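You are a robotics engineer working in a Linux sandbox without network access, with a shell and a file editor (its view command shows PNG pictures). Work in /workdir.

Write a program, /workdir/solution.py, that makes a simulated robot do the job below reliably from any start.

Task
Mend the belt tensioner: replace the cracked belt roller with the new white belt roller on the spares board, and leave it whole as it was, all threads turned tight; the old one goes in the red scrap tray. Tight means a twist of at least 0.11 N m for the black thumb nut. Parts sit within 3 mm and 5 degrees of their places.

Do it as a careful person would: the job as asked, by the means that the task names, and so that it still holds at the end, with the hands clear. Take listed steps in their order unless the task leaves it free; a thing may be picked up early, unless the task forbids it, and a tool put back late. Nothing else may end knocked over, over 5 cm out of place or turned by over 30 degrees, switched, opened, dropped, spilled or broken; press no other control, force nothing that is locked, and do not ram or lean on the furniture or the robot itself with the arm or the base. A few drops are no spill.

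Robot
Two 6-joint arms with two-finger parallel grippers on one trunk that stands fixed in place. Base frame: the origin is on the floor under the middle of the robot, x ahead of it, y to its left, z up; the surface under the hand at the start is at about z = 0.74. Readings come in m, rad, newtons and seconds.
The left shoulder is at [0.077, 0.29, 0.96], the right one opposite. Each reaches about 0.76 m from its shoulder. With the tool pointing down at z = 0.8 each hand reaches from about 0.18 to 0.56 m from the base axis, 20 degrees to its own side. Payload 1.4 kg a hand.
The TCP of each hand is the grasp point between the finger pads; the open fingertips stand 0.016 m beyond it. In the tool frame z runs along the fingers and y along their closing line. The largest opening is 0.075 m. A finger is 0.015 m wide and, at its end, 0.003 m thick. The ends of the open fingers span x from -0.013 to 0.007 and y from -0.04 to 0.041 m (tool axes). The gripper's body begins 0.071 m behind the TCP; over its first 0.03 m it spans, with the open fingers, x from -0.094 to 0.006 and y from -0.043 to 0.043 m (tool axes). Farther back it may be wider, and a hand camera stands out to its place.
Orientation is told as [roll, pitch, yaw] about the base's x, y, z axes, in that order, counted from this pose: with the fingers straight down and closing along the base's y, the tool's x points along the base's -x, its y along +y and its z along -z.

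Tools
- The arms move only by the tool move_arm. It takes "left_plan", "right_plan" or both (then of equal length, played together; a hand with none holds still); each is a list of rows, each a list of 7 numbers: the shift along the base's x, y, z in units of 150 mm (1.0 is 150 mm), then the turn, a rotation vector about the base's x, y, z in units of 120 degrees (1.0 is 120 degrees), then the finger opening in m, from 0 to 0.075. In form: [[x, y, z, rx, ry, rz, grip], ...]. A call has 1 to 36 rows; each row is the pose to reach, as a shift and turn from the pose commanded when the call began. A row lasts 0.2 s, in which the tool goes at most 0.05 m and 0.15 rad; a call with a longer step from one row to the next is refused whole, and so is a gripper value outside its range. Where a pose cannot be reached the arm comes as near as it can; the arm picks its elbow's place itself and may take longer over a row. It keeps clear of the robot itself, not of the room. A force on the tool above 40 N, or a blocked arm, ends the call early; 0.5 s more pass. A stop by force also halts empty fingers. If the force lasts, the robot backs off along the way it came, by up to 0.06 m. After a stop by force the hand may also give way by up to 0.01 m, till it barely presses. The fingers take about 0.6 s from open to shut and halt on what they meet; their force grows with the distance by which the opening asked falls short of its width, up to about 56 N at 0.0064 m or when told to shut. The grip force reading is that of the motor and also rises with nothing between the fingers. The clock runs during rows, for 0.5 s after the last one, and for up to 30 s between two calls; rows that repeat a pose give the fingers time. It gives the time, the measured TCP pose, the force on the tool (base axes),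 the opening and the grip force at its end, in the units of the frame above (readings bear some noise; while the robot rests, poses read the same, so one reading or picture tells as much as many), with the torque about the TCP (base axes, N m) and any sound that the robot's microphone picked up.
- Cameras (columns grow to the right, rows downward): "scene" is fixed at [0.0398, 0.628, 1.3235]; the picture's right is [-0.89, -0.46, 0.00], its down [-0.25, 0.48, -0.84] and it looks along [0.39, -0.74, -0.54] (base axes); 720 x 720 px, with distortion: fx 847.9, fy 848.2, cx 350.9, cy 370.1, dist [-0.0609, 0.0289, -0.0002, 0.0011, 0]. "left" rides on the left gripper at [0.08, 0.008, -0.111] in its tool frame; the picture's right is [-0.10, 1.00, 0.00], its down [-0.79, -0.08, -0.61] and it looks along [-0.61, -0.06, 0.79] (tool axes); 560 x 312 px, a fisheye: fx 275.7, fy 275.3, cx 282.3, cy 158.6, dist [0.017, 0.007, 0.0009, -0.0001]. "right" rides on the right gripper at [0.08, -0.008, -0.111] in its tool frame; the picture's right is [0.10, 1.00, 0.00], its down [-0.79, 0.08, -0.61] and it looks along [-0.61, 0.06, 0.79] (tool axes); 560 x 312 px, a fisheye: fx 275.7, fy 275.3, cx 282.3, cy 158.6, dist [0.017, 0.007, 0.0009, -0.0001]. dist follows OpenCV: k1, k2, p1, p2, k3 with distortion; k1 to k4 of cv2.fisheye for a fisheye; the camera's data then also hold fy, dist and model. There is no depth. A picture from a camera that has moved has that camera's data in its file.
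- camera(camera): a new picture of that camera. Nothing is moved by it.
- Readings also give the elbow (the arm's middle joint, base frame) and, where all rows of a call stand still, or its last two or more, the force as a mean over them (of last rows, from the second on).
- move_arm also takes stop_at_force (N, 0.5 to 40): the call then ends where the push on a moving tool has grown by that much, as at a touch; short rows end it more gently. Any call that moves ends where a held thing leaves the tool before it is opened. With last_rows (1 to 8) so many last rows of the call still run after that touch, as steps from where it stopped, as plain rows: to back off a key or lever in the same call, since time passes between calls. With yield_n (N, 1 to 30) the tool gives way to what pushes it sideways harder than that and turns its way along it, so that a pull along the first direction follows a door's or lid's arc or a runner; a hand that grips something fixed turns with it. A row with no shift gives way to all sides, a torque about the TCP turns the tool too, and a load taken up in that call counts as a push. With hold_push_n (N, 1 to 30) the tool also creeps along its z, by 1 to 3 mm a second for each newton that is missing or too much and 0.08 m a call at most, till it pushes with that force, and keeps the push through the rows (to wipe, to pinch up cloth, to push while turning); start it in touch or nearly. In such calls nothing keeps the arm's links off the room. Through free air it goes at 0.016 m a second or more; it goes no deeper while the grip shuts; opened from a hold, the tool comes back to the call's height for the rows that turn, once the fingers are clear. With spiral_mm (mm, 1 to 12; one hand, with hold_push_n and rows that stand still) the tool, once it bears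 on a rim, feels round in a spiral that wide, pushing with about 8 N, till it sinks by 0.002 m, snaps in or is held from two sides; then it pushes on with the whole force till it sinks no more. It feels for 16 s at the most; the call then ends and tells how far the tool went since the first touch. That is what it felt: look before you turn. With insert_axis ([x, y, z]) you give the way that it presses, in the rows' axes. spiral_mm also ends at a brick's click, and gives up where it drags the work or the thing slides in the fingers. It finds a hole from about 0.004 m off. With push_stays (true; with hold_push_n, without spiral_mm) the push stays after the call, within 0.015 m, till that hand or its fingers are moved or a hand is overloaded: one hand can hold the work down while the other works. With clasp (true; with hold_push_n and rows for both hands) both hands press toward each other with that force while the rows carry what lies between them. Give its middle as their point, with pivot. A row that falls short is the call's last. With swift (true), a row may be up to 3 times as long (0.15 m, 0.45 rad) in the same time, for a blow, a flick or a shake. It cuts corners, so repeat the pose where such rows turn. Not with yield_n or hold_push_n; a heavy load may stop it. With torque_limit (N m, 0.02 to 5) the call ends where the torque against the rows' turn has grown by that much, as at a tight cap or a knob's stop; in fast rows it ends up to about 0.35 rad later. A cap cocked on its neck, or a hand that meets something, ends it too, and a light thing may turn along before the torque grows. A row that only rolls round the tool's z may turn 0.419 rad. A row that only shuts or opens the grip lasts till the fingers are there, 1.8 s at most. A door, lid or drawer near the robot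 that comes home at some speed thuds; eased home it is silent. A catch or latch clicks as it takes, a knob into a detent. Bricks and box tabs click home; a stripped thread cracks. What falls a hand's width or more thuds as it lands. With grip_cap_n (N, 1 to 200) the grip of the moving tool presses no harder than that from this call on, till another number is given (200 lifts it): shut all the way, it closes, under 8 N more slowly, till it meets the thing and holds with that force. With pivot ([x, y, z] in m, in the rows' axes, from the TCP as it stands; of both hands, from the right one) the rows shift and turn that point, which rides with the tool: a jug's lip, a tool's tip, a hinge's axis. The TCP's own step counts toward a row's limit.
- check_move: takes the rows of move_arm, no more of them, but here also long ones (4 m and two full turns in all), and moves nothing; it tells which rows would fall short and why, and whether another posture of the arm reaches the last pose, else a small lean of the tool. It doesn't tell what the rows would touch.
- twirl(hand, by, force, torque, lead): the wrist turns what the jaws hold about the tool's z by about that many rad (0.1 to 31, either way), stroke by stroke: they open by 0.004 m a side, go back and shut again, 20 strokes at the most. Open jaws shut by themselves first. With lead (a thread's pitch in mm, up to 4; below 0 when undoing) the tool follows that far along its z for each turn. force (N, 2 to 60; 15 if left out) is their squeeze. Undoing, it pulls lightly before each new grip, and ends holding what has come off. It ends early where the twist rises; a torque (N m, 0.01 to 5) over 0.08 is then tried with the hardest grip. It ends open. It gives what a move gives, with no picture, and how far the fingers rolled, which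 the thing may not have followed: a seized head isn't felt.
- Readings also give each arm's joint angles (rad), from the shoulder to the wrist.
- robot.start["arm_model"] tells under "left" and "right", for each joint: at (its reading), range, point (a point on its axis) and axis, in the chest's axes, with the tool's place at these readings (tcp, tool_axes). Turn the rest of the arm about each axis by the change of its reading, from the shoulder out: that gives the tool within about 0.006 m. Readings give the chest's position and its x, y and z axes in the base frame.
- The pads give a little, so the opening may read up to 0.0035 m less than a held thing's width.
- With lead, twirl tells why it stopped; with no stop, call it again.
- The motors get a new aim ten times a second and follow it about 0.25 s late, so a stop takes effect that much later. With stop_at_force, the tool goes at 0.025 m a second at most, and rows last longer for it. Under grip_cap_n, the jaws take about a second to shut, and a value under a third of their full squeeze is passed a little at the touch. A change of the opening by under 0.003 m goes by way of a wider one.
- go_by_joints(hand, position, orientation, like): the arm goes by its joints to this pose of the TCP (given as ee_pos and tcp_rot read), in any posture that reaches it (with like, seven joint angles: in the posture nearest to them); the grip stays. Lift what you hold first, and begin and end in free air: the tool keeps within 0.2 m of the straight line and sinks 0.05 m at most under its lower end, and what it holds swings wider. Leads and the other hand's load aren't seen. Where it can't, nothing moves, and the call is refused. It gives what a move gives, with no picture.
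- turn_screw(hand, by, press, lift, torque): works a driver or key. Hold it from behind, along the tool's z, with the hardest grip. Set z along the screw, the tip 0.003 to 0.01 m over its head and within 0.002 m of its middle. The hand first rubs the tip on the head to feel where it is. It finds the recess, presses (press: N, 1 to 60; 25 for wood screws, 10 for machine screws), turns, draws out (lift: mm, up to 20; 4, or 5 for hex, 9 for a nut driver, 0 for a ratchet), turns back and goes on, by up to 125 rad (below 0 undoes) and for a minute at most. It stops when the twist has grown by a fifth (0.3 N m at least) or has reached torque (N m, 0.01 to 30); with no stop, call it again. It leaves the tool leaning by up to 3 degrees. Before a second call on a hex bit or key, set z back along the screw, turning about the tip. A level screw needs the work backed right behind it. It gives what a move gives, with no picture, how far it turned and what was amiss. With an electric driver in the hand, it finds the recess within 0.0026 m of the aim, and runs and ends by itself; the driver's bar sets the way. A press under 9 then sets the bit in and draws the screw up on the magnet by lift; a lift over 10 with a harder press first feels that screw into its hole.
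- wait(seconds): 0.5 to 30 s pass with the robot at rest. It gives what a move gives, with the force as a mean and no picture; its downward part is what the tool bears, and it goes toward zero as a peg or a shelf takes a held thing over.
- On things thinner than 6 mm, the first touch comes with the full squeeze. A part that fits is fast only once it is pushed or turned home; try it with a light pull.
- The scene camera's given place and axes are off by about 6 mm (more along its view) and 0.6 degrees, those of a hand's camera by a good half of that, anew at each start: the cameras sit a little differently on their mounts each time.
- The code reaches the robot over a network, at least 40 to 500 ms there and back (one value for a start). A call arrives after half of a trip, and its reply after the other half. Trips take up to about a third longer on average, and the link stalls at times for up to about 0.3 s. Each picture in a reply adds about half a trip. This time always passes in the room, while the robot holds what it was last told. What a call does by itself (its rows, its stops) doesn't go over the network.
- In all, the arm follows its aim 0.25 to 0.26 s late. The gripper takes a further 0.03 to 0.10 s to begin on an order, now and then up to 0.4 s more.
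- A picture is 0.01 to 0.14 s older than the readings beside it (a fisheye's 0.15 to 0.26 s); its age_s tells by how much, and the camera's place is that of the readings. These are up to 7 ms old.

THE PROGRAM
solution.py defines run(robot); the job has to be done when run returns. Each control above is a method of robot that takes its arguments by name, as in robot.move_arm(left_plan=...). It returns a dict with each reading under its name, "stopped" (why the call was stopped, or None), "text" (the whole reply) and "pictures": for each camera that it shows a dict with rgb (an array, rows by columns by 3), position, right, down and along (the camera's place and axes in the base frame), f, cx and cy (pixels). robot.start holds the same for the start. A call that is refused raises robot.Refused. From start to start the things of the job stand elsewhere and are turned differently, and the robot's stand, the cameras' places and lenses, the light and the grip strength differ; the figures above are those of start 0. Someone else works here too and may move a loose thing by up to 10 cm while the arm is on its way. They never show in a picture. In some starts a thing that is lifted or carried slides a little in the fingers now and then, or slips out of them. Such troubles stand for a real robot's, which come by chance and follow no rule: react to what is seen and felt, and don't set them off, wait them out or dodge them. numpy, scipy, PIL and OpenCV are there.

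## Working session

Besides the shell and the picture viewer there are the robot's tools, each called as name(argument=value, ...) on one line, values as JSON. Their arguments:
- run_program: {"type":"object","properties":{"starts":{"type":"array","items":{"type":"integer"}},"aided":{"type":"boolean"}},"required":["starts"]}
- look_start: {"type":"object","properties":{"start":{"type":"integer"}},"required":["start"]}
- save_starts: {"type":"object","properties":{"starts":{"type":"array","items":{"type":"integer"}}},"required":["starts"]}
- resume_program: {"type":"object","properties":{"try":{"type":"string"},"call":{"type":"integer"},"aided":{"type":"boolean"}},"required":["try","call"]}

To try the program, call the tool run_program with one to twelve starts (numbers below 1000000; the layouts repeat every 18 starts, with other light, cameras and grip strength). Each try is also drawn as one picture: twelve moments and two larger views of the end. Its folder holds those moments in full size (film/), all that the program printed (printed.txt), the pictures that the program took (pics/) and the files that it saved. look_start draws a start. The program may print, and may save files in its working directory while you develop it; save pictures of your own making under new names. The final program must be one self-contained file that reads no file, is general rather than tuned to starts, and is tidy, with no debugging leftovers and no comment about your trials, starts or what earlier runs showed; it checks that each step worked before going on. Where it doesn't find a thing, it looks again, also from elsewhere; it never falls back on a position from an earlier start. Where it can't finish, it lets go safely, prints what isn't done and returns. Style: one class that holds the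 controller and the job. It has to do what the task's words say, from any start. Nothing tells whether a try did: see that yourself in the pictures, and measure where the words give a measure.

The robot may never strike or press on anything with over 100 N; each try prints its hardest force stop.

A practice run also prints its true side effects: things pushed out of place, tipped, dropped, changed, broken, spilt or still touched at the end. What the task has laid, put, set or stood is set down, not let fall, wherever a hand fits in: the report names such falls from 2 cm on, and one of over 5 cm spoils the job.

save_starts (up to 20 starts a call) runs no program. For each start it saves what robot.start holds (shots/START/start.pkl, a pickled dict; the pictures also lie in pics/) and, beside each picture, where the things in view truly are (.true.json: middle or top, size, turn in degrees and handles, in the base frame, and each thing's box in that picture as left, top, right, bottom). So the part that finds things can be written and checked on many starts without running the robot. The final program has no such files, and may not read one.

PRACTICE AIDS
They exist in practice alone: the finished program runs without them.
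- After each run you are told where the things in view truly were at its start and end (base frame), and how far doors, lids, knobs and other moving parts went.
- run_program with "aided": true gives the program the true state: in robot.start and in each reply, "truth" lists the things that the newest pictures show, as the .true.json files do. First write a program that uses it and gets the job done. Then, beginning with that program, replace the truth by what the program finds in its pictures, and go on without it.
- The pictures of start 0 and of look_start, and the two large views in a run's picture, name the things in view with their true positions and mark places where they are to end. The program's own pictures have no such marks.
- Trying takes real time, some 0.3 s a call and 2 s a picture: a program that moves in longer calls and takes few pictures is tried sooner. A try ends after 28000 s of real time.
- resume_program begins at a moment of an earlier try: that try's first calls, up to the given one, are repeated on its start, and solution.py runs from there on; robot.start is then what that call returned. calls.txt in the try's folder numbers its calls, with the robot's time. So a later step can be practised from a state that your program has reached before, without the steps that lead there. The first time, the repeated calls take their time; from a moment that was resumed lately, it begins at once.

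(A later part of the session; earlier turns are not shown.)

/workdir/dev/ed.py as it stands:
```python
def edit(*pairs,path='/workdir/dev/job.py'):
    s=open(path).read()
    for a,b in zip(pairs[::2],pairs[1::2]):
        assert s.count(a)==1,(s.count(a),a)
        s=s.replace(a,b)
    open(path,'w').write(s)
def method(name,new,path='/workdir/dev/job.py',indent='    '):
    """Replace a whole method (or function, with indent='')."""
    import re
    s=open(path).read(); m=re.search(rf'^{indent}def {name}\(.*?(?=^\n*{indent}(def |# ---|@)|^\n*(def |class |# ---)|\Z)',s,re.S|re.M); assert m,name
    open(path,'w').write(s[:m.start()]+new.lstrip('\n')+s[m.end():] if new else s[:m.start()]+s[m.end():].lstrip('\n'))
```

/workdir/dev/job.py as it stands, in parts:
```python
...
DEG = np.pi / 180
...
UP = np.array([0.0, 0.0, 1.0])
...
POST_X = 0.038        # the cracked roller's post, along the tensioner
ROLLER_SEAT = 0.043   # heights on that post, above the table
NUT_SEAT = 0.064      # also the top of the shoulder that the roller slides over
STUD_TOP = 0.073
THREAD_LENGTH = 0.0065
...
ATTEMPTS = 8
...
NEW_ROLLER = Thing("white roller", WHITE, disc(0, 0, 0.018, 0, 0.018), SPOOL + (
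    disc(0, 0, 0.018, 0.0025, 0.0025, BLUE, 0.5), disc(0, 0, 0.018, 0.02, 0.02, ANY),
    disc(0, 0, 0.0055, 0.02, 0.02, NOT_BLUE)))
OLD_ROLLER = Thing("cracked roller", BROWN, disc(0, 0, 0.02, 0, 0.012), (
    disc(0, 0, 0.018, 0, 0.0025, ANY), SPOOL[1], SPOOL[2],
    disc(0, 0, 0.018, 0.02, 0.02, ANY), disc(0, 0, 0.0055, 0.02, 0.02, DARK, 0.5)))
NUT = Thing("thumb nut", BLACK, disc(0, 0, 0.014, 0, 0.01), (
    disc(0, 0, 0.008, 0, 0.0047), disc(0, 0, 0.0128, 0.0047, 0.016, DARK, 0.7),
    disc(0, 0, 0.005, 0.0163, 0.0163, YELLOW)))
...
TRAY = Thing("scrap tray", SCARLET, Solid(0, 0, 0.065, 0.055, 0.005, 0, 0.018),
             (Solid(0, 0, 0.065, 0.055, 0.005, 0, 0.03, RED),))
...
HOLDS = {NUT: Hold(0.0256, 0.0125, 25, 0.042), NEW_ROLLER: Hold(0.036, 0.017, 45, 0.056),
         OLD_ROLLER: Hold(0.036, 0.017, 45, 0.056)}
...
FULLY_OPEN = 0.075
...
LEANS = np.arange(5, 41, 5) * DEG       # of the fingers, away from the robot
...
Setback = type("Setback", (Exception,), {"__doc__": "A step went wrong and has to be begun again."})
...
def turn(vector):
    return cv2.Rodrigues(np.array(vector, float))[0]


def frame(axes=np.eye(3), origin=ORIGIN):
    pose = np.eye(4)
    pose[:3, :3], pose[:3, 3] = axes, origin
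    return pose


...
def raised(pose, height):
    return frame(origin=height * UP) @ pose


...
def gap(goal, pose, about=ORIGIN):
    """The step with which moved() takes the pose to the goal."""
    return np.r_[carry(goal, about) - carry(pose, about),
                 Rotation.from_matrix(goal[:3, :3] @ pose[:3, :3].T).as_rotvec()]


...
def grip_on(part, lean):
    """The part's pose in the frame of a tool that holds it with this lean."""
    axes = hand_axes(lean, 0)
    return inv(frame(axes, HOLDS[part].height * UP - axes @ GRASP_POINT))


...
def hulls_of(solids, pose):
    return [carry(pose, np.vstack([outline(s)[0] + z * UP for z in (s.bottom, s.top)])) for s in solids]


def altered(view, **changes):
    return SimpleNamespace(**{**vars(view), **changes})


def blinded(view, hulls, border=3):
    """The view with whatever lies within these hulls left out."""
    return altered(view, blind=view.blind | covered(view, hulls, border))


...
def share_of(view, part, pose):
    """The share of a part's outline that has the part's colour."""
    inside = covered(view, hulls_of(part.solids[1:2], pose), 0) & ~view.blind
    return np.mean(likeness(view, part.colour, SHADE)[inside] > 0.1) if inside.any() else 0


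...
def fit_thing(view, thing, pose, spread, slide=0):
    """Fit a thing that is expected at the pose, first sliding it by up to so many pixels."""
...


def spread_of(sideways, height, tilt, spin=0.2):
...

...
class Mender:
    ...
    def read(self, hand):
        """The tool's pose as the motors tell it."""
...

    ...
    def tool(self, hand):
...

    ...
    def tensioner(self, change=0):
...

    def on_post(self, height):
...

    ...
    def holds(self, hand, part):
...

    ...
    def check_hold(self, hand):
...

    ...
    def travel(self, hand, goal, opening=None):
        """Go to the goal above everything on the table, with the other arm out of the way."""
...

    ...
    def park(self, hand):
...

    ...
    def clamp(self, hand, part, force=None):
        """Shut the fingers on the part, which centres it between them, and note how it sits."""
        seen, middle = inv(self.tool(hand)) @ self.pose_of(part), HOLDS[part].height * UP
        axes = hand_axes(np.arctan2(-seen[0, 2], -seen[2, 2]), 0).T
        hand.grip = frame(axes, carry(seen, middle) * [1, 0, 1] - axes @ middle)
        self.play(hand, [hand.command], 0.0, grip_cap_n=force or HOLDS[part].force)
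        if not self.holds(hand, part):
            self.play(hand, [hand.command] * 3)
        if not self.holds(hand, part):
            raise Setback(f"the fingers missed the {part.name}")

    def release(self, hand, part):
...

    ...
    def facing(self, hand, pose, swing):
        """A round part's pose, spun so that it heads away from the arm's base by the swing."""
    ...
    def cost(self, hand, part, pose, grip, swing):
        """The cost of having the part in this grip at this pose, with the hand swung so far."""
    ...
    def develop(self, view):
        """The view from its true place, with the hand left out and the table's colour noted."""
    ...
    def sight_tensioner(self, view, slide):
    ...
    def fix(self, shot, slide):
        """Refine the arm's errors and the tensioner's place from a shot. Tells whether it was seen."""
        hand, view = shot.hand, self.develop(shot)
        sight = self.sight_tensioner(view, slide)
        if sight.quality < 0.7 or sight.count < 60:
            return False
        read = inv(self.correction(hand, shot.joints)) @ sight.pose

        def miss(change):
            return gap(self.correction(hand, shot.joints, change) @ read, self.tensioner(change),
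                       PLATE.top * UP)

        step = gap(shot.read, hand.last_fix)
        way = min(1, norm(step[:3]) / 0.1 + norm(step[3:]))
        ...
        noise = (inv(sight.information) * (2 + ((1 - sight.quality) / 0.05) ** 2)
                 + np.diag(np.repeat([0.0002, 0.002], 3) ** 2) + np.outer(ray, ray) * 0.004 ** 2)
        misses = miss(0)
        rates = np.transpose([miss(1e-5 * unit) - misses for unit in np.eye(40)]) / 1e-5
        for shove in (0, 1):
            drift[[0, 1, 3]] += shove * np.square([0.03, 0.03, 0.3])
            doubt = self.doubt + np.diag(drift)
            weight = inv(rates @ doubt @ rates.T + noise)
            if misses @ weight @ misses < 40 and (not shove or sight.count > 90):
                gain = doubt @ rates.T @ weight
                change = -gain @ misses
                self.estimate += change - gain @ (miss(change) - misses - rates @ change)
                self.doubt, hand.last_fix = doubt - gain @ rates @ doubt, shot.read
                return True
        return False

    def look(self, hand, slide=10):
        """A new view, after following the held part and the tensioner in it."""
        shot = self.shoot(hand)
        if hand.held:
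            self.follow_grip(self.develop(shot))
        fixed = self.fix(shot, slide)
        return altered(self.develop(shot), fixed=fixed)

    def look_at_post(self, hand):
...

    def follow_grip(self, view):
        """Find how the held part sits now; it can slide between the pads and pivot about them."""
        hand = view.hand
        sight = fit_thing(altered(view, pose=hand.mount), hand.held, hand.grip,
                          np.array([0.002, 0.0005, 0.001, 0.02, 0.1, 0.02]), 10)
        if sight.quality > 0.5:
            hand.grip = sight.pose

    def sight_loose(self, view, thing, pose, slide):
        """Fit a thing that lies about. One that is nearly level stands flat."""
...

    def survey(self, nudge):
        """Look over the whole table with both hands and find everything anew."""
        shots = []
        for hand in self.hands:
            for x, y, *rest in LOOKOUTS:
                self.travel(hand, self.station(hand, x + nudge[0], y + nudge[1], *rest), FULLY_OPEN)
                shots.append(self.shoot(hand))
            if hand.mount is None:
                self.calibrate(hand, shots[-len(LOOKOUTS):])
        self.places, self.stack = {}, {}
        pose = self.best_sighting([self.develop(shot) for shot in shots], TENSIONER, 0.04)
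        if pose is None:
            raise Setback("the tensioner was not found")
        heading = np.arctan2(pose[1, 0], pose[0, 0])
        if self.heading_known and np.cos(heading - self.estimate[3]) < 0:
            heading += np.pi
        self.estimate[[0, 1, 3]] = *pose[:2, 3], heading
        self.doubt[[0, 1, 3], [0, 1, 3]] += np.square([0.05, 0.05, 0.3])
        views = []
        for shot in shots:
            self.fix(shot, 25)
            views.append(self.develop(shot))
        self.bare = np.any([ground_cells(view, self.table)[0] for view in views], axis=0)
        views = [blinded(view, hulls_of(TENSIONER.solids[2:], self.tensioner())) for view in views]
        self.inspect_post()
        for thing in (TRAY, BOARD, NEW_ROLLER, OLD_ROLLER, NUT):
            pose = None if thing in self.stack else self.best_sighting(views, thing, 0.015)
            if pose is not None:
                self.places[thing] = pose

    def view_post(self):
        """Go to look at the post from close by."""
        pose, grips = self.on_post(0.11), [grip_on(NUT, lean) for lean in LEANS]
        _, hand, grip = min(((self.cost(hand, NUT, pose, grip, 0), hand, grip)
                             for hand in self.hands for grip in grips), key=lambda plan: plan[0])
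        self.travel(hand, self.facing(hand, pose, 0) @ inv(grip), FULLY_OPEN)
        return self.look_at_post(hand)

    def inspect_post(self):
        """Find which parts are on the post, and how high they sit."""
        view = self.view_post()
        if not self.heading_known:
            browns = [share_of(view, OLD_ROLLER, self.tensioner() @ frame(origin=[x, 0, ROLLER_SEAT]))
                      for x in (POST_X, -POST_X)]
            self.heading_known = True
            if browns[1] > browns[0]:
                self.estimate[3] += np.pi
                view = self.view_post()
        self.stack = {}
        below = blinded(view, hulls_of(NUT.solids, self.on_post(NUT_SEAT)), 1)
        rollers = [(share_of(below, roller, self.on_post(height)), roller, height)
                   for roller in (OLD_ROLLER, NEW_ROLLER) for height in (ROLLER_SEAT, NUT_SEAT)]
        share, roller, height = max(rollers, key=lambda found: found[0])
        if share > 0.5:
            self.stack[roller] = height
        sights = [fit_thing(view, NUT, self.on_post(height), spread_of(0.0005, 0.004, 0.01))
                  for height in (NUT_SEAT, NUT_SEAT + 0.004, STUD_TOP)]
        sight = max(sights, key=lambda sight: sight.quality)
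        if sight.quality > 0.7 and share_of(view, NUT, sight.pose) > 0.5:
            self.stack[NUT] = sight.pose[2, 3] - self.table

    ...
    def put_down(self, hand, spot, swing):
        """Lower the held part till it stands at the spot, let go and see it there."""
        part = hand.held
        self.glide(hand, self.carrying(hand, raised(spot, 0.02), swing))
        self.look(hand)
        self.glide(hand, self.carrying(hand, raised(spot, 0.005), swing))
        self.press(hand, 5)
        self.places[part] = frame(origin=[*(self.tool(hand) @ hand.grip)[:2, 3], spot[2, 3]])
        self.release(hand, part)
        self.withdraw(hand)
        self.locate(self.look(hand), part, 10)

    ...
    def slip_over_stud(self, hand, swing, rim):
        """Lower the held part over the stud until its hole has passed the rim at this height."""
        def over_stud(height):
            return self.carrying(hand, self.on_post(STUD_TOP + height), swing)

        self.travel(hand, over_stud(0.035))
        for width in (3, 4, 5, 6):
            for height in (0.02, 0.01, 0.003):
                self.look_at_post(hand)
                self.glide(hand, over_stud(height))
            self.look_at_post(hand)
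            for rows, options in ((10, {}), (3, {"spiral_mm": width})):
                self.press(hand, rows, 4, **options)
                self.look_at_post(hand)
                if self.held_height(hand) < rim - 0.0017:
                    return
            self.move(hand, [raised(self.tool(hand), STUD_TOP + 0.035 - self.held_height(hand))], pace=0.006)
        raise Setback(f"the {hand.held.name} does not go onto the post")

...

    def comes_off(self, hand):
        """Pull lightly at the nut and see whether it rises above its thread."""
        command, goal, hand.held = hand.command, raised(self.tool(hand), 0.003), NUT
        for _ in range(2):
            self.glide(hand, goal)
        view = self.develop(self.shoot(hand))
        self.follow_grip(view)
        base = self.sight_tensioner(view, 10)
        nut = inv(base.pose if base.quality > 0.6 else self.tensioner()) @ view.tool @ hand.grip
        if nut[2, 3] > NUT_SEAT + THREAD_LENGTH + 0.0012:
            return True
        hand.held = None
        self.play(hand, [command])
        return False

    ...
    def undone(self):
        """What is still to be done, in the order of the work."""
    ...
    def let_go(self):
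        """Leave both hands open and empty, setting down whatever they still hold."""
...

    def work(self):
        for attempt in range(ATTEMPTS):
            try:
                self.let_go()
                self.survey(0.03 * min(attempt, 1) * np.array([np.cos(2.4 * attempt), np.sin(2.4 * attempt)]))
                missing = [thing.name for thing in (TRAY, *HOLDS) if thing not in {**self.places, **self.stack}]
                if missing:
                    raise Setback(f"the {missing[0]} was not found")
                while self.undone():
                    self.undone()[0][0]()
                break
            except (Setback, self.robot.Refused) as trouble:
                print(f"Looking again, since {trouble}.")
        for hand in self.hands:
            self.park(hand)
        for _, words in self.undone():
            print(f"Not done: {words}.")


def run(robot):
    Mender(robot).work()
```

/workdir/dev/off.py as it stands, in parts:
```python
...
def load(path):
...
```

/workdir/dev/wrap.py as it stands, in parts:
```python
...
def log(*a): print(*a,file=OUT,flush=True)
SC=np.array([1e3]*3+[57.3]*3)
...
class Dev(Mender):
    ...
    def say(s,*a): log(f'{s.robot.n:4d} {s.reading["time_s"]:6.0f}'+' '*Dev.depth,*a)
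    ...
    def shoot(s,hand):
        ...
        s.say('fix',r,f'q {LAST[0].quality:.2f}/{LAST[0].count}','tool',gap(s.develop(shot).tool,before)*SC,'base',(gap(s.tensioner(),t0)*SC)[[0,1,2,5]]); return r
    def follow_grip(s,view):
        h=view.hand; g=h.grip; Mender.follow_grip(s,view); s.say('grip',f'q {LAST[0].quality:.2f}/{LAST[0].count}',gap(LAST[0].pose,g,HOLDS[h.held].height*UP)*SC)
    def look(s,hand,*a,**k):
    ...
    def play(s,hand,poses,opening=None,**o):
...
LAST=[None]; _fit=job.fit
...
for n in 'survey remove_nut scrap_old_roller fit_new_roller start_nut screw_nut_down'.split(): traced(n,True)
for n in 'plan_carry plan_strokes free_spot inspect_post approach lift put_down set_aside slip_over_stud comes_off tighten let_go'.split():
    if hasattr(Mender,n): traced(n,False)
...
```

View /workdir/dev/z.png

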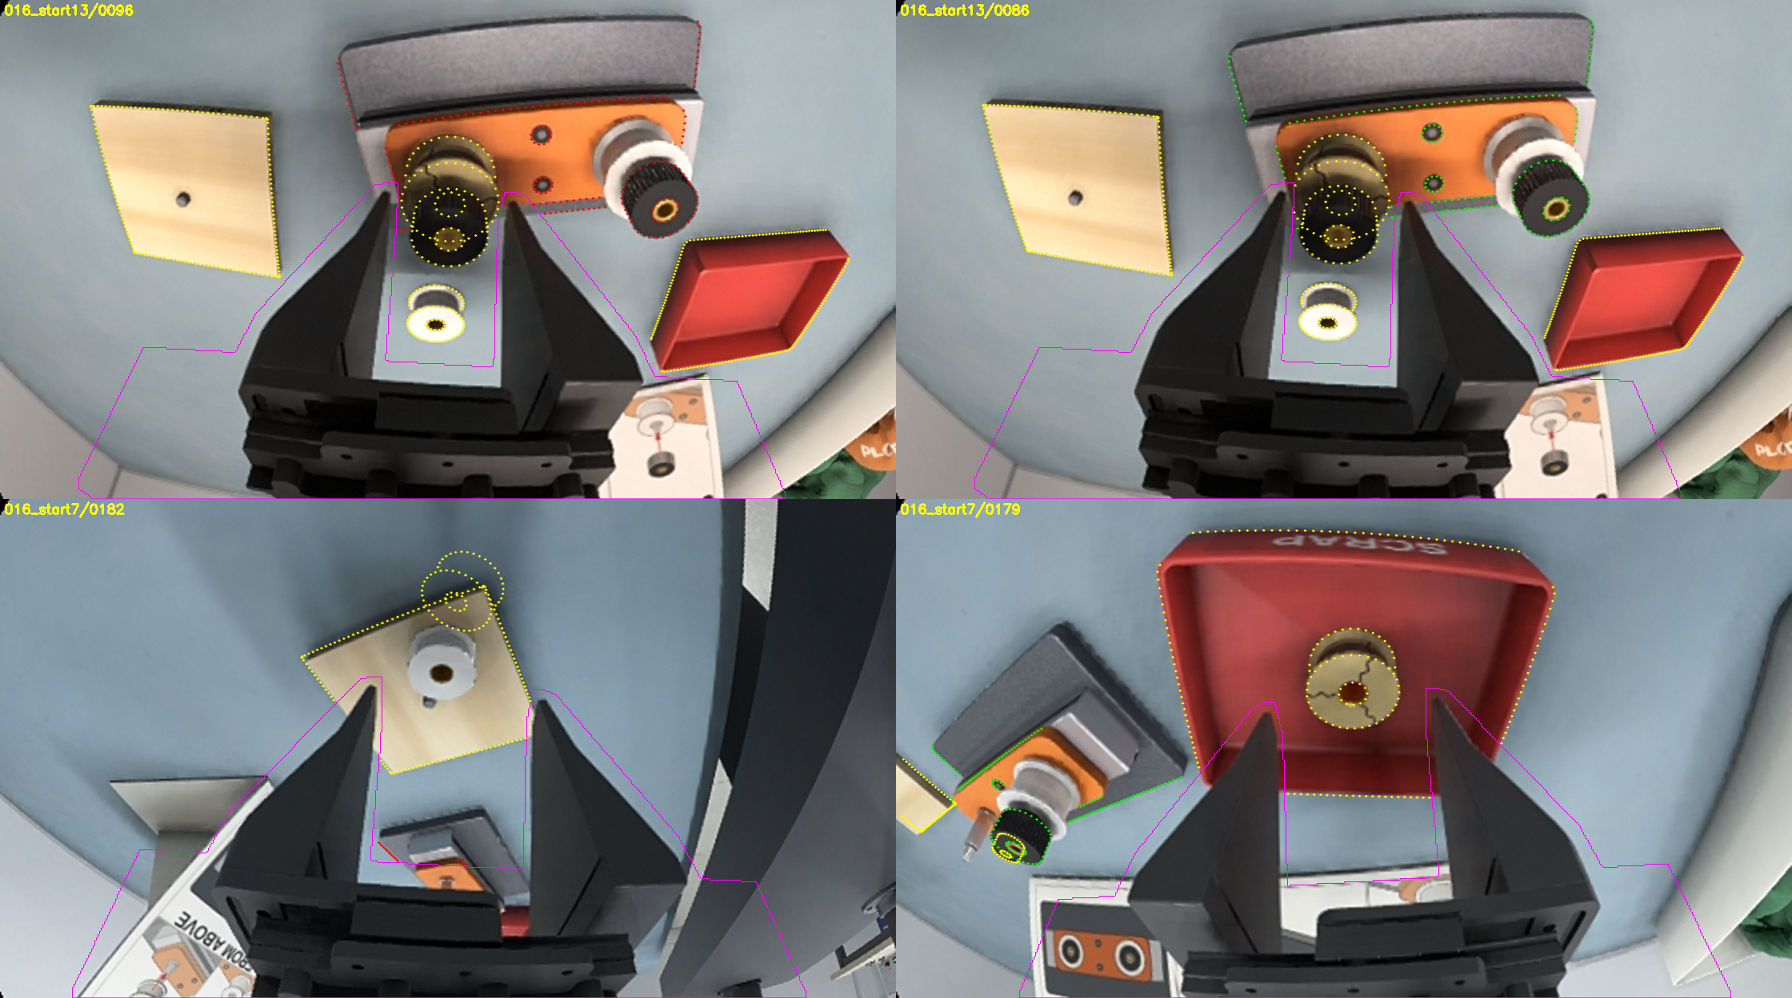

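```bash
cd /workdir && tail -8 runs/016_start5/log.txt | cut -c1-200; python3 - <<'E'
import re,glob,numpy as np
for f in sorted(glob.glob('runs/01[56]_start*/log.txt')):
    L=open(f).read().split('\n'); q=[];bad=[]
    for l in L:
        m=re.search(r'fix (\w+) q (\S+)/(\d+)',l)
        if m and int(l.split()[0])>28:
            (q if m.group(1)=='True' else bad).append((float(m.group(2)),int(m.group(3)),int(l.split()[0])))
    q=np.array(q); print(f.split('/')[1],np.percentile(q[:,0],[0,10,50]),'minN',q[:,1].min(),[b for b in bad if b[1]>=60][:12])
E
grep -h "locate" runs/016_start*/log.txt | sed -E 's/.*locate (.*) q ([0-9.]+).*/\1 \2/' | python3 -c "
import sys,collections,numpy as np
d=collections.defaultdict(list)
for l in sys.stdin: *n,q=l.split(); d[' '.join(n)].append(float(q))
for k,v in d.items(): print(k,len(v),np.percentile(v,[0,2,10,50]))"
```

```text
 269    587   . l 7  at [ 0.9 -0.7 81.1] lag [-2.9 -3.  -2.2] F [-0.7, 1.2, 2.8] Tz 0.0 w 56.9 0.1 
 270    587   fix True q 0.99/140 tool [0.1 0.1 0.4 0.1 0.  0. ] base [-0.  0.  0. -0.]
 270    587   locate white roller q 0.99/140 z 64.0 err [ 0.3 -0.4 21. ] true rel post [-0.3  0.4 43. ] tilt 0/0
 271    590  . l 1 {'grip_cap_n': 45} at [-0.4 -0.1 78.6] lag [-1.5 -3.5  0.7] F [2.7, -1.6, 1.6] Tz -0.01 w 5.1 51.1 
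 272    591  . l 3  at [-0.4 -0.1 78.6] lag [-1.5 -3.5  0.7] F [2.9, -0.9, 0.9] Tz -0.04 w 5.1 51.0 
 272    591  !!! Setback the fingers missed the white roller
 273    596 . l 20  at [-205.8  340.8  245.9] lag [-10.7  -1.4   7.8] F [1.0, 0.0, -16.2] Tz 0.07 w 4.9 51.3 
 273    596 END real 910 cpu 70
015_start0 [0.75  0.794 0.98 ] minN 110.0 []
015_start15 [0.93 0.96 0.99] minN 65.0 []
015_start4 [0.88 0.92 0.95] minN 71.0 []
015_start8 [0.75 0.82 0.96] minN 68.0 []
016_start1 [0.85 0.92 0.97] minN 67.0 []
016_start10 [0.82 0.95 0.97] minN 68.0 []
016_start11 [0.73  0.95  0.985] minN 124.0 [(0.68, 112, 155)]
016_start12 [0.75 0.78 0.95] minN 92.0 [(0.52, 74, 132), (0.64, 103, 192), (0.58, 84, 194), (0.49, 65, 196), (0.57, 76, 199)]
016_start13 [0.7  0.73 0.98] minN 62.0 [(0.7, 173, 96)]
016_start2 [0.88 0.93 0.97] minN 72.0 []
016_start3 [0.75 0.79 0.98] minN 66.0 [(0.59, 75, 164)]
016_start4 [0.78  0.915 0.96 ] minN 62.0 []
016_start5 [0.7  0.93 0.98] minN 60.0 []
016_start6 [0.83  0.929 0.98 ] minN 63.0 []
016_start7 [0.88  0.941 0.99 ] minN 110.0 []
016_start9 [0.74  0.913 0.98 ] minN 66.0 []
thumb nut 545 [0.7  0.89 0.92 0.98]
cracked roller 60 [0.65   0.6936 0.84   0.98  ]
scrap tray 12 [0.85   0.8698 0.941  0.995 ]
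white roller 57 [0.35   0.6824 0.736  0.91  ]
```

```bash
cd /workdir && python3 dev/off.py 16/13:96 -s 4 -c 1 --crop 190 0 460 180
```

```text
(no output)
```

View /workdir/dev/z.png

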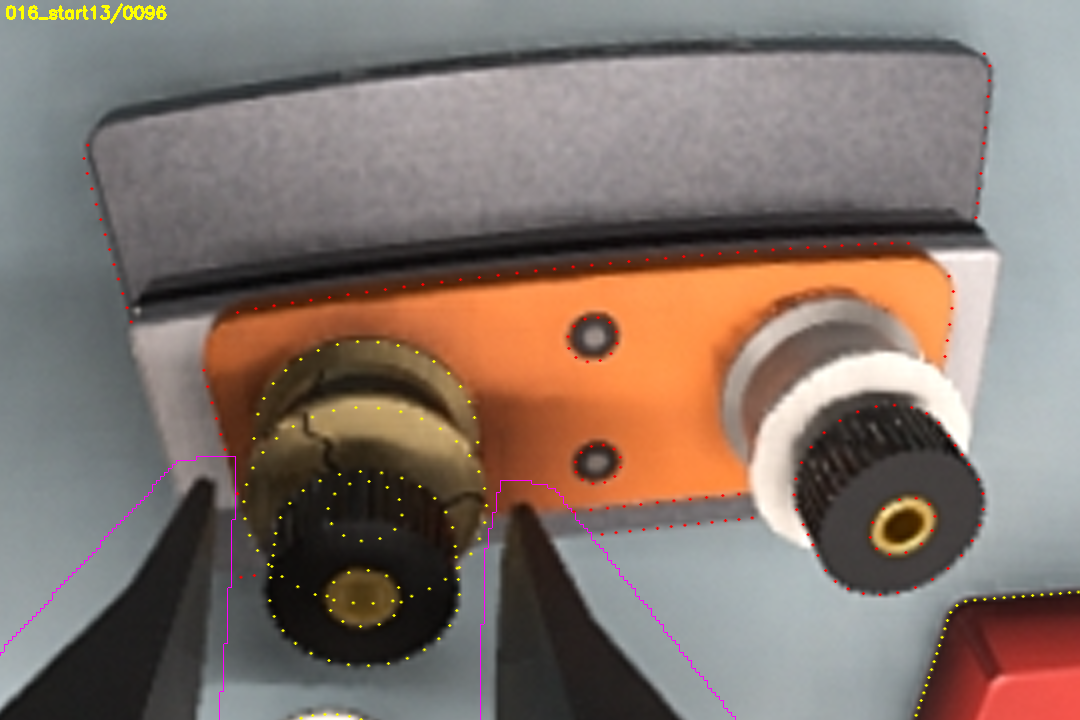

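```bash
cd /workdir && for s in 12:178:186 9:179:198 10:188:207; do IFS=: read k a b <<< "$s"; echo == $k; awk -v a=$a -v b=$b '$1>=a && $1<=b' runs/016_start$k/log.txt | grep -v " fix \| grip " | sed -E 's/ +/ /g; s/white roller est//; s/Tz.*w [0-9.]+ [0-9.]+//' | cut -c1-230; done
```

```text
== 12
 178 433 held  rel post [-0.5 0. 75.7] err [-0.1 0.4 -0.3] true rel post [-0.5 -0.5 76. ] tilt 0/1
 179 436 . l 10 {'hold_push_n': 4} at [-1.9 0.2 79.4] lag [-0.4 -1.7 11.5] F [-0.5, 0.0, 2.3]  
 180 438 . l 6 {'stop_at_force': 0.5} at [-1.7 0.1 79.7] lag [0. 0. 0.] F [0.9, -1.5, 1.2]  stopped in row 3 (left hand): the force on the tool changed by as much
 181 438 held  rel post [-0.4 -0. 64.1] err [0. 0.4 0.1] true rel post [-0.5 -0.5 64. ] tilt 1/1
 182 460 . l 3 {'hold_push_n': 4, 'spiral_mm': 3} at [-1.6 -0.4 58. ] lag [ 0.4 0.7 21.9] F [-1.6, 3.2, 6.5]  the left tool went since the first touch: [0.0003, -0.0002, 0.0]
 183 461 . l 6 {'stop_at_force': 0.5} at [-1.2 -0.1 58.5] lag [0. 0. 0.] F [0.7, 0.8, 2.8]  stopped in row 2 (left hand): the force on the tool changed by as much
 184 461 held  rel post [ 0.1 0.1 43. ] err [-0.6 0.5 -0. ] true rel post [ 0.5 -0.5 43. ] tilt 1/1
 185 463 . l 1 at [-1.5 0.3 58.2] lag [ 0.7 -0.2 0.3] F [1.3, -0.1, 1.0]  
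 186 465 . l 7 at [-1.9 0.2 90.6] lag [0.5 0.2 2.7] F [0.9, 0.1, -3.8]  
 186 465 > inspect_post
== 9
 179 402 held  rel post [-4.9 -3. 73.8] err [ 0.2 -0.5 0.8] true rel post [-4.9 -2.5 73. ] tilt 1/1
 180 405 . r 10 {'hold_push_n': 4} at [-5.5 -3.7 89.9] lag [0.9 1.1 2.9] F [6.2, 3.0, 9.1]  
 181 406 . r 6 {'stop_at_force': 0.5} at [-5.6 -3.1 90.9] lag [0. 0. 0.] F [0.7, -0.3, 3.0]  stopped in row 2 (right hand): the force on the tool changed by as muc
 182 406 held  rel post [-4.6 -2.5 73.6] err [-0.6 -1.1 0.6] true rel post [-3.9 -1.5 73. ] tilt 0/0
 183 424 . r 3 {'hold_push_n': 4, 'spiral_mm': 3} at [-6.8 -1.8 90.1] lag [ 1.9 -1. 0.8] F [-1.4, -2.5, 4.6]  the right tool went since the first touch: [-0.0002, -0.0002, -0.0004]
 184 425 . r 6 {'stop_at_force': 0.5} at [-7.4 -2. 90.7] lag [0. 0. 0.] F [1.4, 0.2, 1.3]  stopped in row 2 (right hand): the force on the tool changed by as muc
 185 425 held  rel post [-5.6 -1.7 73.2] err [0.2 0.5 0.2] true rel post [-5.9 -2.5 73. ] tilt 1/2
 186 428 . r 9 at [ -6.1 -2.5 120.6] lag [-0.6 0.1 4.7] F [0.8, 0.2, -3.5]  
 187 428 held  rel post [ -5.7 -2.2 102.3] err [ 0.1 -1. 1.3] true rel post [ -5.9 -1.5 101. ] tilt 1/2
 188 430 . r 5 at [ 0.3 -0.2 115.6] lag [-1.5 -0.2 -0.6] F [-9.1, -4.5, -0.2]  
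 189 430 held  rel post [ 1.4 0.9 99.4] err [ 0.2 -0.6 0.4] true rel post [ 1.1 1.5 99. ] tilt 1/1
 190 432 . r 6 at [ -2.1 -1.2 101.4] lag [ 0.1 0.5 -1.6] F [-0.3, 0.1, 2.0]  
 191 432 held  rel post [-1.5 -0.8 84.2] err [ 0.4 -0.3 0.2] true rel post [-1.9 -0.5 84. ] tilt 0/1
 192 434 . r 5 at [-1.5 -0.6 93. ] lag [ 1. 0.6 -1.2] F [-5.9, -3.3, 1.0]  
 193 434 held  rel post [-0.5 -0. 75.8] err [ 0.4 -0.5 0.8] true rel post [-0.9 0.5 75. ] tilt 0/1
 194 438 . r 10 {'hold_push_n': 4} at [-0.8 -0.9 73.7] lag [ 0.5 0.9 18.2] F [0.0, 0.1, 1.8]  
 195 439 . r 6 {'stop_at_force': 0.5} at [-0.7 -0.4 74.4] lag [0. 0. 0.] F [-10.0, -6.1, -0.1]  stopped in row 2 (right hand): the force on the tool changed by as muc
 196 439 held  rel post [-0. 0. 57.1] err [-0.1 -0.5 0.1] true rel post [ 0.1 0.5 57. ] tilt 0/1
 197 442 . r 12 {'hold_push_n': 6} at [-0.6 -0.9 60. ] lag [-0.2 0.5 14.4] F [-4.6, -1.4, 6.7]  
 198 443 . r 6 {'stop_at_force': 0.5} at [-0.3 -0.7 61.2] lag [0. 0. 0.] F [-9.3, -5.2, 0.6]  stopped in row 2 (right hand): the force on the tool changed by as muc
== 10
 188 402 held  rel post [-0.7 0.6 76.6] err [-1.1 -1.1 0.6] true rel post [ 0.3 1.6 76. ] tilt 0/1
 189 405 . r 10 {'hold_push_n': 4} at [-0.2 1.4 80.3] lag [-0.8 0.7 13.4] F [4.6, 1.2, 10.3]  
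 190 406 . r 6 {'stop_at_force': 0.5} at [ 0.2 1.5 81.4] lag [0. 0. 0.] F [8.1, 4.5, 4.6]  stopped in row 4 (right hand): the force on the tool changed by as muc
 191 406 held  rel post [ 0.6 0.9 64.1] err [-0.8 -0.6 0.1] true rel post [ 1.3 1.6 64. ] tilt 1/1
 192 424 . r 3 {'hold_push_n': 4, 'spiral_mm': 3} at [ 0.7 0.7 80.2] lag [-0.4 0.8 1.1] F [3.7, 3.2, 10.1]  the right tool went since the first touch: [0.0003, 0.0002, -0.0001]
 193 426 . r 6 {'stop_at_force': 0.5} at [ 0.5 1.6 81.2] lag [0. 0. 0.] F [-7.3, -4.1, 0.0]  stopped in row 5 (right hand): the force on the tool changed by as muc
 194 426 held  rel post [ 0.7 1.4 64.1] err [-0.7 -0.3 0.1] true rel post [ 1.3 1.6 64. ] tilt 1/1
 195 429 . r 11 at [ 0.2 0.5 121.6] lag [0.4 1.4 3.5] F [-0.8, -0.1, -2.3]  
 196 429 held  rel post [ -0.8 0.4 103.9] err [-1.1 -0.3 0.9] true rel post [ 0.3 0.6 103. ] tilt 1/0
 197 430 . r 5 at [ -1.8 -0.8 113.5] lag [2.3 2.7 0.1] F [-6.9, -2.6, 0.5]  
 198 430 held  rel post [-1.5 -0.7 97.1] err [-1.7 -0.3 0.1] true rel post [ 0.3 -0.4 97. ] tilt 1/1
 199 433 . r 6 at [ 0.4 0.7 101.9] lag [ 1.8 2.4 -1.7] F [-1.9, -0.6, 3.0]  
 200 433 held  rel post [ 0.5 0.2 85. ] err [-0.7 -0.4 0. ] true rel post [ 1.3 0.6 85. ] tilt 1/0
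 201 435 . r 5 at [ 0.3 0.7 93.2] lag [ 1.5 2.2 -1.8] F [-0.6, -0.2, 1.5]  
 202 435 held  rel post [ 0.1 -0. 76.2] err [-1. -0.6 0.2] true rel post [ 1.3 0.6 76. ] tilt 1/1
 203 437 . r 10 {'hold_push_n': 4} at [-0.2 0. 76.4] lag [ 2.1 2.7 14.9] F [0.2, 0.0, 3.4]  
 204 438 . r 6 {'stop_at_force': 0.5} at [-0.7 0.9 75.7] lag [0. 0. 0.] F [5.2, 2.0, 0.3]  stopped in row 3 (right hand): the force on the tool changed by as muc
 205 438 held  rel post [-0.6 -0.5 58.4] err [-0.7 -0.1 0.4] true rel post [ 0.3 -0.4 58. ] tilt 1/1
 206 442 . r 12 {'hold_push_n': 6} at [-0. -0.9 58.9] lag [-0.2 1. 16.4] F [-5.8, -1.5, 8.1]  
 207 443 . r 6 {'stop_at_force': 0.5} at [-0. 0.2 59.8] lag [0. 0. 0.] F [4.4, 2.7, 5.1]  stopped in row 2 (right hand): the force on the tool changed by as muc
```

```bash
cd /workdir/dev && python3 - <<'E'
from ed import *
edit('''        if sight.quality < 0.7 or sight.count < 60:
            return False''','''        if sight.quality < 0.6 or sight.count < 60:
            return False''',
'''(not shove or sight.count > 90):''','''(not shove or sight.quality > 0.7 and sight.count > 90):''')
method('press','''
    def press(self, hand, rows, force, **options):
        """Push down with this force, or pull up if it is negative, and then ease off."""
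        way = -np.sign(force)
        if not self.play(hand, [hand.command] * rows, insert_axis=[0, 0, way], hold_push_n=abs(force), **options):
            # The push leaves the command beyond what was told; a stop sets it to the reading.
            self.play(hand, [raised(hand.command, -way * 0.001 * k) for k in range(1, 7)], stop_at_force=0.5)
            hand.command = self.read(hand)
        self.check_hold(hand)
''')
edit('self.press(hand, 5)\n','self.press(hand, 5, 3)\n',
'''        if not self.holds(hand, part):
            raise Setback(f"the fingers missed''','''        if not self.holds(hand, part):
            self.release(hand, part)
            raise Setback(f"the fingers missed''')
method('comes_off','''
    def comes_off(self, hand):
        """Pull lightly at the nut and see whether it rises above its thread."""
        self.press(hand, 3, -3)
        view = self.develop(self.shoot(hand))
        self.follow_grip(view, NUT)
        base = self.sight_tensioner(view, 10)
        nut = inv(base.pose if base.quality > 0.6 else self.tensioner()) @ view.tool @ hand.grip
        return nut[2, 3] > NUT_SEAT + THREAD_LENGTH + 0.0012
''')
edit('self.follow_grip(self.develop(shot))','self.follow_grip(self.develop(shot), hand.held)',
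'def follow_grip(self, view):','def follow_grip(self, view, part):',
'fit_thing(altered(view, pose=hand.mount), hand.held, hand.grip,','fit_thing(altered(view, pose=hand.mount), part, hand.grip,')
edit('''    def follow_grip(s,view):
        h=view.hand; g=h.grip; Mender.follow_grip(s,view); s.say('grip',f'q {LAST[0].quality:.2f}/{LAST[0].count}',gap(LAST[0].pose,g,HOLDS[h.held].height*UP)*SC)''',
'''    def follow_grip(s,view,part):
        h=view.hand; g=h.grip; Mender.follow_grip(s,view,part); s.say('grip',f'q {LAST[0].quality:.2f}/{LAST[0].count}',gap(LAST[0].pose,g,HOLDS[part].height*UP)*SC)''',path='wrap.py')
method('view_post','''
    def view_post(self):
        """Go to look at the post from close by."""
        pose = self.on_post(0.075)
        grips = [frame(origin=0.04 * UP) @ grip_on(NUT, lean) for lean in LEANS]
        _, hand, grip = min(((self.cost(hand, NUT, pose, grip, 0), hand, grip)
                             for hand in self.hands for grip in grips), key=lambda plan: plan[0])
        self.travel(hand, self.facing(hand, pose, 0) @ inv(grip), FULLY_OPEN)
        return self.look_at_post(hand)
''')
E
cat > t3.py <<'E'
from off import *
import re
# post inspection on all logged views: fits for each hypothesis
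for f in sorted(glob.glob('/workdir/runs/01[56]_start*/log.txt')):
    L=open(f).read().split('\n')
    for i,l in enumerate(L):
        if 'STATE' in l and 'STATE' not in L[i-1]:
            n=int(l.split()[0]); m,h,shot,tr=load(f.replace('log.txt',f'v/{n:04d}.pkl')); v=m.look(h)
            out=[]
            nut=max((fit_thing(v,NUT,m.on_post(z),spread_of(.0005,.004,.01)) for z in (.064,.068,.073)),key=lambda s:s.quality)
            out.append(f'nut {nut.quality:.2f} {share_of(v,NUT,nut.pose):.2f} z{(nut.pose[2,3]-m.table)*1e3:.1f}')
            if nut.quality>.7 and share_of(v,NUT,nut.pose)>.5: v=blinded(v,hulls_of(NUT.solids,nut.pose),1)
            for R in (OLD_ROLLER,NEW_ROLLER):
                o=R.name[:5]
                for z in (.043,.050,.057,.064):
                    s=fit_thing(v,R,m.on_post(z),spread_of(.0007,.003,.01)); o+=f' {s.quality:.2f}/{share_of(v,R,s.pose):.2f}@{(s.pose[2,3]-m.table)*1e3:.0f}'
                out.append(o)
            print(f.split('/')[-2][2:].replace('_start','/'),n,' | '.join(out))
E
python3 t3.py
```

```text
5/0 26 nut 1.00 0.69 z63.4 | crack 0.78/0.99@42 0.26/1.00@50 0.43/0.86@60 0.43/0.76@62 | white 0.75/0.00@43 0.67/0.00@45 0.35/0.00@58 0.23/0.00@63
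5/0 187 nut 0.27 0.52 z71.6 | crack 0.96/0.00@42 0.98/0.00@44 0.36/0.00@60 0.27/0.00@63 | white 0.93/0.95@43 0.95/0.95@43 0.36/0.79@58 0.27/0.64@66
5/15 28 nut 1.00 0.73 z63.9 | crack 0.79/1.00@44 0.37/0.97@54 0.30/0.95@57 0.61/0.71@62 | white 0.94/0.00@42 0.78/0.00@44 0.44/0.03@59 0.46/0.13@62
5/15 183 nut 0.19 0.29 z64.8 | crack 0.94/0.02@43 0.94/0.02@44 0.92/0.02@45 0.55/0.01@63 | white 0.88/0.98@43 0.89/0.98@44 0.30/0.95@58 0.34/0.93@63
5/4 25 nut 0.98 0.80 z64.0 | crack 0.84/0.96@44 0.38/0.97@54 0.39/0.88@60 0.40/0.85@61 | white 0.75/0.00@42 0.75/0.00@43 0.22/0.06@57 0.12/0.73@66
5/4 162 nut 0.06 0.05 z63.0 | crack 0.75/0.87@43 0.75/0.87@44 0.36/0.56@60 0.31/0.55@61 | white 0.68/0.10@43 0.66/0.10@43 0.18/0.37@57 0.19/0.45@60
5/4 186 nut 0.17 0.07 z62.3 | crack 0.72/0.88@43 0.77/0.88@44 0.30/0.56@60 0.31/0.55@61 | white 0.76/0.10@43 0.76/0.10@43 0.21/0.38@57 0.19/0.41@59
5/8 25 nut 1.00 0.67 z63.9 | crack 0.76/0.94@43 0.74/0.94@46 0.35/1.00@55 0.43/0.69@63 | white 0.91/0.00@42 0.85/0.00@44 0.22/0.00@54 0.38/0.07@61
5/8 181 nut 0.13 0.51 z72.5 | crack 0.86/0.03@43 0.93/0.02@44 0.88/0.02@45 0.33/0.02@63 | white 0.84/0.97@43 0.86/0.97@44 0.88/0.97@45 0.24/0.81@61
6/1 24 nut 1.00 0.72 z63.7 | crack 0.83/0.98@43 0.27/1.00@51 0.40/0.98@56 0.54/0.62@63 | white 0.97/0.00@43 0.97/0.00@44 0.25/0.00@53 0.36/0.08@61
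6/1 182 nut 0.21 0.46 z72.2 | crack 0.97/0.01@43 0.94/0.01@44 0.40/0.01@61 0.41/0.01@63 | white 0.93/0.97@43 0.91/0.97@44 0.19/0.87@57 0.28/0.81@61
6/10 24 nut 0.98 0.77 z63.4 | crack 0.74/1.00@43 0.45/0.99@53 0.52/0.86@60 0.55/0.78@61 | white 0.91/0.00@42 0.36/0.00@51 0.32/0.01@56 0.34/0.13@61
6/10 211 nut 0.23 0.36 z68.9 | crack 0.89/0.01@43 0.89/0.01@44 0.45/0.01@61 0.45/0.01@62 | white 0.89/0.97@43 0.89/0.97@43 0.38/0.88@60 0.35/0.88@61
6/11 27 nut 1.00 0.72 z63.9 | crack 0.90/1.00@43 0.71/1.00@45 0.39/0.98@56 0.37/0.71@62 | white 0.87/0.00@42 0.92/0.00@44 0.31/0.03@59 0.35/0.04@61
6/11 189 nut 0.25 0.50 z70.6 | crack 0.93/0.00@43 0.97/0.00@44 0.95/0.00@45 0.38/0.00@63 | white 0.95/0.97@43 0.95/0.97@44 0.28/0.93@54 0.30/0.79@61
6/12 25 nut 1.00 0.69 z63.9 | crack 0.85/0.85@44 0.36/0.99@52 0.36/0.99@55 0.47/0.65@63 | white 0.94/0.00@43 0.94/0.00@45 0.32/0.00@54 0.40/0.04@61
6/12 188 nut 0.21 0.53 z73.0 | crack 0.93/0.02@43 0.90/0.02@45 0.87/0.02@46 0.43/0.01@64 | white 0.89/0.89@43 0.93/0.89@44 0.93/0.89@46 0.32/0.76@62
6/13 28 nut 1.00 0.70 z63.1 | crack 0.83/0.95@42 0.47/0.99@52 0.46/0.92@59 0.59/0.66@62 | white 0.88/0.00@42 0.75/0.00@44 0.35/0.00@52 0.43/0.06@61
6/13 122 nut 0.98 0.74 z67.0 | crack 0.86/0.95@42 0.47/0.99@53 0.39/0.98@56 0.47/0.93@61 | white 0.87/0.00@42 0.88/0.00@43 0.40/0.00@57 0.26/0.00@58
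6/13 232 nut 0.21 0.46 z71.3 | crack 0.94/0.03@42 0.95/0.03@43 0.43/0.03@59 0.38/0.03@63 | white 0.89/0.93@42 0.89/0.93@43 0.32/0.77@58 0.34/0.75@60
6/2 28 nut 0.98 0.75 z64.1 | crack 0.70/1.00@44 0.66/1.00@45 0.44/0.97@56 0.54/0.81@62 | white 0.91/0.00@42 0.91/0.00@43 0.36/0.01@58 0.24/0.02@61
6/2 214 nut 0.19 0.08 z62.7 | crack 0.89/0.00@44 0.89/0.00@44 0.47/0.00@63 0.47/0.00@63 | white 0.82/0.99@44 0.83/0.99@44 0.25/0.79@61 0.34/0.77@62
6/3 24 nut 1.00 0.74 z63.4 | crack 0.79/0.99@43 0.30/0.98@52 0.36/0.96@56 0.39/0.75@61 | white 0.91/0.00@42 0.85/0.00@43 0.26/0.00@57 0.37/0.00@60
6/3 189 nut 0.24 0.45 z64.6 | crack 0.86/0.03@42 0.90/0.03@43 0.36/0.02@61 0.37/0.02@62 | white 0.78/0.94@42 0.82/0.94@43 0.34/0.87@58 0.28/0.86@63
6/4 25 nut 0.98 0.78 z64.1 | crack 0.83/0.98@44 0.40/0.97@51 0.41/0.84@60 0.42/0.83@61 | white 0.78/0.00@42 0.72/0.00@43 0.12/0.07@57 0.18/0.99@71
6/4 298 nut 0.09 0.08 z65.7 | crack 0.71/0.01@44 0.75/0.01@44 0.22/0.01@56 0.28/0.01@62 | white 0.71/0.97@43 0.72/0.97@44 0.11/0.98@58 0.20/0.98@62
6/5 27 nut 1.00 0.62 z63.3 | crack 0.60/0.95@41 0.34/0.97@54 0.32/0.96@55 0.35/0.79@61 | white 0.86/0.00@41 0.17/0.00@51 0.23/0.08@58 0.20/0.13@60
6/5 202 nut 0.09 0.13 z66.3 | crack 0.74/0.00@43 0.78/0.00@44 0.17/0.00@57 0.21/0.00@63 | white 0.80/0.90@43 0.82/0.90@43 0.18/0.97@57 0.20/0.97@61
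6/5 226 nut 0.09 0.12 z66.4 | crack 0.77/0.02@43 0.76/0.02@44 0.16/0.00@57 0.35/0.00@63 | white 0.86/0.91@43 0.88/0.91@43 0.20/0.98@57 0.26/0.98@61
6/5 262 nut 0.09 0.12 z66.3 | crack 0.77/0.03@43 0.76/0.03@43 0.17/0.01@57 0.26/0.00@63 | white 0.84/0.89@43 0.83/0.89@43 0.16/0.97@57 0.28/0.97@61
6/6 24 nut 1.00 0.70 z63.4 | crack 0.88/0.99@43 0.76/0.99@45 0.36/0.99@56 0.48/0.66@62 | white 0.97/0.00@42 1.00/0.00@44 0.35/0.00@53 0.36/0.14@61
6/6 206 nut 0.21 0.36 z67.6 | crack 0.98/0.01@44 0.97/0.01@45 0.95/0.01@46 0.41/0.01@64 | white 0.93/0.98@44 0.95/0.98@44 0.96/0.98@46 0.32/0.95@62
6/7 28 nut 1.00 0.77 z64.1 | crack 0.81/0.99@43 0.67/0.99@46 0.50/0.98@55 0.50/0.73@62 | white 0.88/0.00@42 0.94/0.00@44 0.31/0.01@59 0.36/0.06@61
6/7 208 nut 0.19 0.41 z66.3 | crack 0.25/0.01@45 0.17/0.01@52 0.21/0.01@56 0.27/0.00@66 | white 0.21/0.10@46 0.25/0.15@52 0.23/0.17@54 0.27/0.38@66
6/7 236 nut 0.28 0.26 z64.5 | crack 0.96/0.02@43 0.94/0.02@44 0.93/0.02@45 0.45/0.01@63 | white 0.89/0.98@43 0.84/0.98@44 0.23/0.95@55 0.30/0.92@64
6/9 24 nut 1.00 0.77 z63.9 | crack 0.70/0.99@43 0.74/0.99@45 0.35/0.96@56 0.51/0.76@62 | white 0.97/0.00@42 0.94/0.00@43 0.23/0.01@55 0.30/0.03@60
6/9 202 nut 0.16 0.08 z62.0 | crack 0.86/0.00@44 0.80/0.00@45 0.36/0.00@62 0.40/0.00@63 | white 0.77/0.98@44 0.82/0.98@44 0.27/0.75@61 0.28/0.74@62
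```

```bash
cd /workdir/dev && python3 - <<'E'
from ed import *
method('inspect_post','''
    def inspect_post(self):
        """Find which parts are on the post, and how high they sit."""
        view = self.view_post()
        if not self.heading_known:
            browns = [share_of(view, OLD_ROLLER, self.tensioner() @ frame(origin=[x, 0, ROLLER_SEAT]))
                      for x in (POST_X, -POST_X)]
            self.heading_known = True
            if browns[1] > browns[0]:
                self.estimate[3] += np.pi
                view = self.view_post()
        self.stack = {}
        nut, height = self.sight_on_post(view, NUT, np.linspace(NUT_SEAT, STUD_TOP, 3))
        if nut.quality > 0.65:
            self.stack[NUT] = height
            view = blinded(view, hulls_of(NUT.solids, nut.pose), 1)
        spool, height = self.sight_on_post(view, NEW_ROLLER, np.linspace(ROLLER_SEAT, NUT_SEAT, 4))
        if spool.quality > 0.55:
            roller = max((OLD_ROLLER, NEW_ROLLER), key=lambda roller: share_of(view, roller, spool.pose))
            self.stack[roller] = ROLLER_SEAT if height < ROLLER_SEAT + 0.003 or NUT in self.stack else height
''')
method('locate','''
    def sight_on_post(self, view, part, heights):
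        """The best fit of a part on the post, begun at these heights, and the height that it gives."""
        def sight_at(height):
            return fit_thing(view, part, self.on_post(height), spread_of(0.0005, 0.004, 0.01))

        sight = max(map(sight_at, heights), key=lambda sight: sight.quality)
        sight = sight_at(sight.pose[2, 3] - self.table)
        return sight, sight.pose[2, 3] - self.table

    def locate(self, view, thing, slide=0):
        """Find a thing anew, near where it is thought to be."""
        if thing in self.stack:
            if not view.fixed:
                raise Setback("the tensioner is not where it was")
            if thing is not NUT:
                return
            sight, self.stack[NUT] = self.sight_on_post(view, NUT, [self.stack[NUT]])
        else:
            sight = self.sight_loose(view, thing, self.places[thing], slide)
            self.places[thing] = sight.pose
        if sight.quality < 0.55:
            raise Setback(f"the {thing.name} is not where it was")
''')
edit('''        for width in (3, 4, 5, 6):''','''        for width in (3, 3, 4, 4, 5, 6):''',
'''            for rows, options in ((10, {}), (3, {"spiral_mm": width})):
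''','''            for rows, options in ((10, {}), (3, {"spiral_mm": width})):
                if norm(gap(self.tool(hand) @ hand.grip, self.on_post(0))[:2]) > width / 1000:
                    break
''')
method('work','''
    def work(self):
        for attempt in range(ATTEMPTS):
            try:
                self.let_go()
                self.survey(attempt)
                missing = [thing.name for thing in (TRAY, *HOLDS) if thing not in {**self.places, **self.stack}]
                if missing:
                    raise Setback(f"the {missing[0]} was not found")
                while self.undone():
                    self.undone()[0][0]()
                break
            except (Setback, self.robot.Refused) as trouble:
                print(f"Setback: {trouble}.")
        try:
            self.let_go()
            for hand in self.hands:
                self.park(hand)
        except (Setback, self.robot.Refused) as trouble:
            print(f"The hands are not clear: {trouble}.")
        for _, words in self.undone():
            print(f"Not done: {words}.")
''')
edit('''    def survey(self, nudge):
        """Look over the whole table with both hands and find everything anew."""
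        shots = []
''','''    def survey(self, attempt):
        """Look over the whole table with both hands, from new places each time, and find everything."""
        shots, nudge = [], turn(attempt * 140 * DEG * UP) @ [0.03 if attempt else 0, 0, 0]
''')
E
cat > t3.py <<'E'
from off import *
for f in sorted(glob.glob('/workdir/runs/01[56]_start*/log.txt')):
    L=open(f).read().split('\n'); o=''
    for i,l in enumerate(L):
        if 'STATE' in l and 'STATE' not in L[i-1]:
            n=int(l.split()[0]); m,h,shot,tr=load(f.replace('log.txt',f'v/{n:04d}.pkl')); v=m.look(h)
            m.view_post=lambda: v; m.heading_known=True; m.inspect_post()
            o+=f' {n}:'+','.join(f'{t.name[:2]}{z*1e3:.1f}' for t,z in m.stack.items())+f'({wrap.LAST[0].quality:.2f},{(wrap.LAST[0].pose[2,3]-m.table)*1e3:.1f})'
    print(f.split('/')[-2][2:],o)
E
python3 t3.py
```

```text
5_start0  26:th63.4,cr43.0(0.78,42.2) 187:wh43.0(0.87,42.2)
5_start15  28:th63.9,cr43.0(0.91,42.1) 183:wh43.0(0.88,43.3)
5_start4  25:th64.0,cr43.0(0.75,42.0) 162:cr43.0(0.70,43.0) 186:cr43.0(0.76,42.9)
5_start8  25:th63.8,cr43.0(0.91,42.2) 181:wh43.0(0.84,42.9)
6_start1  24:th63.7,cr43.0(0.97,42.4) 182:wh43.0(0.89,42.7)
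6_start10  24:th63.4,cr43.0(0.88,41.1) 211:wh43.0(0.88,42.6)
6_start11  27:th63.9,cr43.0(0.92,42.4) 189:wh43.0(0.95,43.0)
6_start12  25:th63.9,cr43.0(0.94,42.7) 188:wh43.0(0.89,43.1)
6_start13  28:th63.0,cr43.0(0.91,41.7) 122:th67.2,cr43.0(0.89,41.1) 232:wh43.0(0.88,42.1)
6_start2  28:th64.1,cr43.0(0.94,41.7) 214:wh43.0(0.82,43.6)
6_start3  24:th63.3,cr43.0(0.91,41.4) 189:wh43.0(0.73,41.6)
6_start4  25:th64.1,cr43.0(0.76,42.0) 298:wh43.0(0.72,43.3)
6_start5  27:th63.3,cr43.0(0.84,41.0) 202:wh43.0(0.78,42.8) 226:wh43.0(0.84,42.7) 262:wh43.0(0.84,42.5)
6_start6  24:th63.4,cr43.0(0.97,42.0) 206:wh43.0(0.91,43.6)
6_start7  28:th64.1,cr43.0(0.86,41.9) 208:(0.25,66.7) 236:wh43.0(0.89,42.8)
6_start9  24:th63.9,cr43.0(0.97,42.1) 202:wh43.0(0.77,43.7)
```

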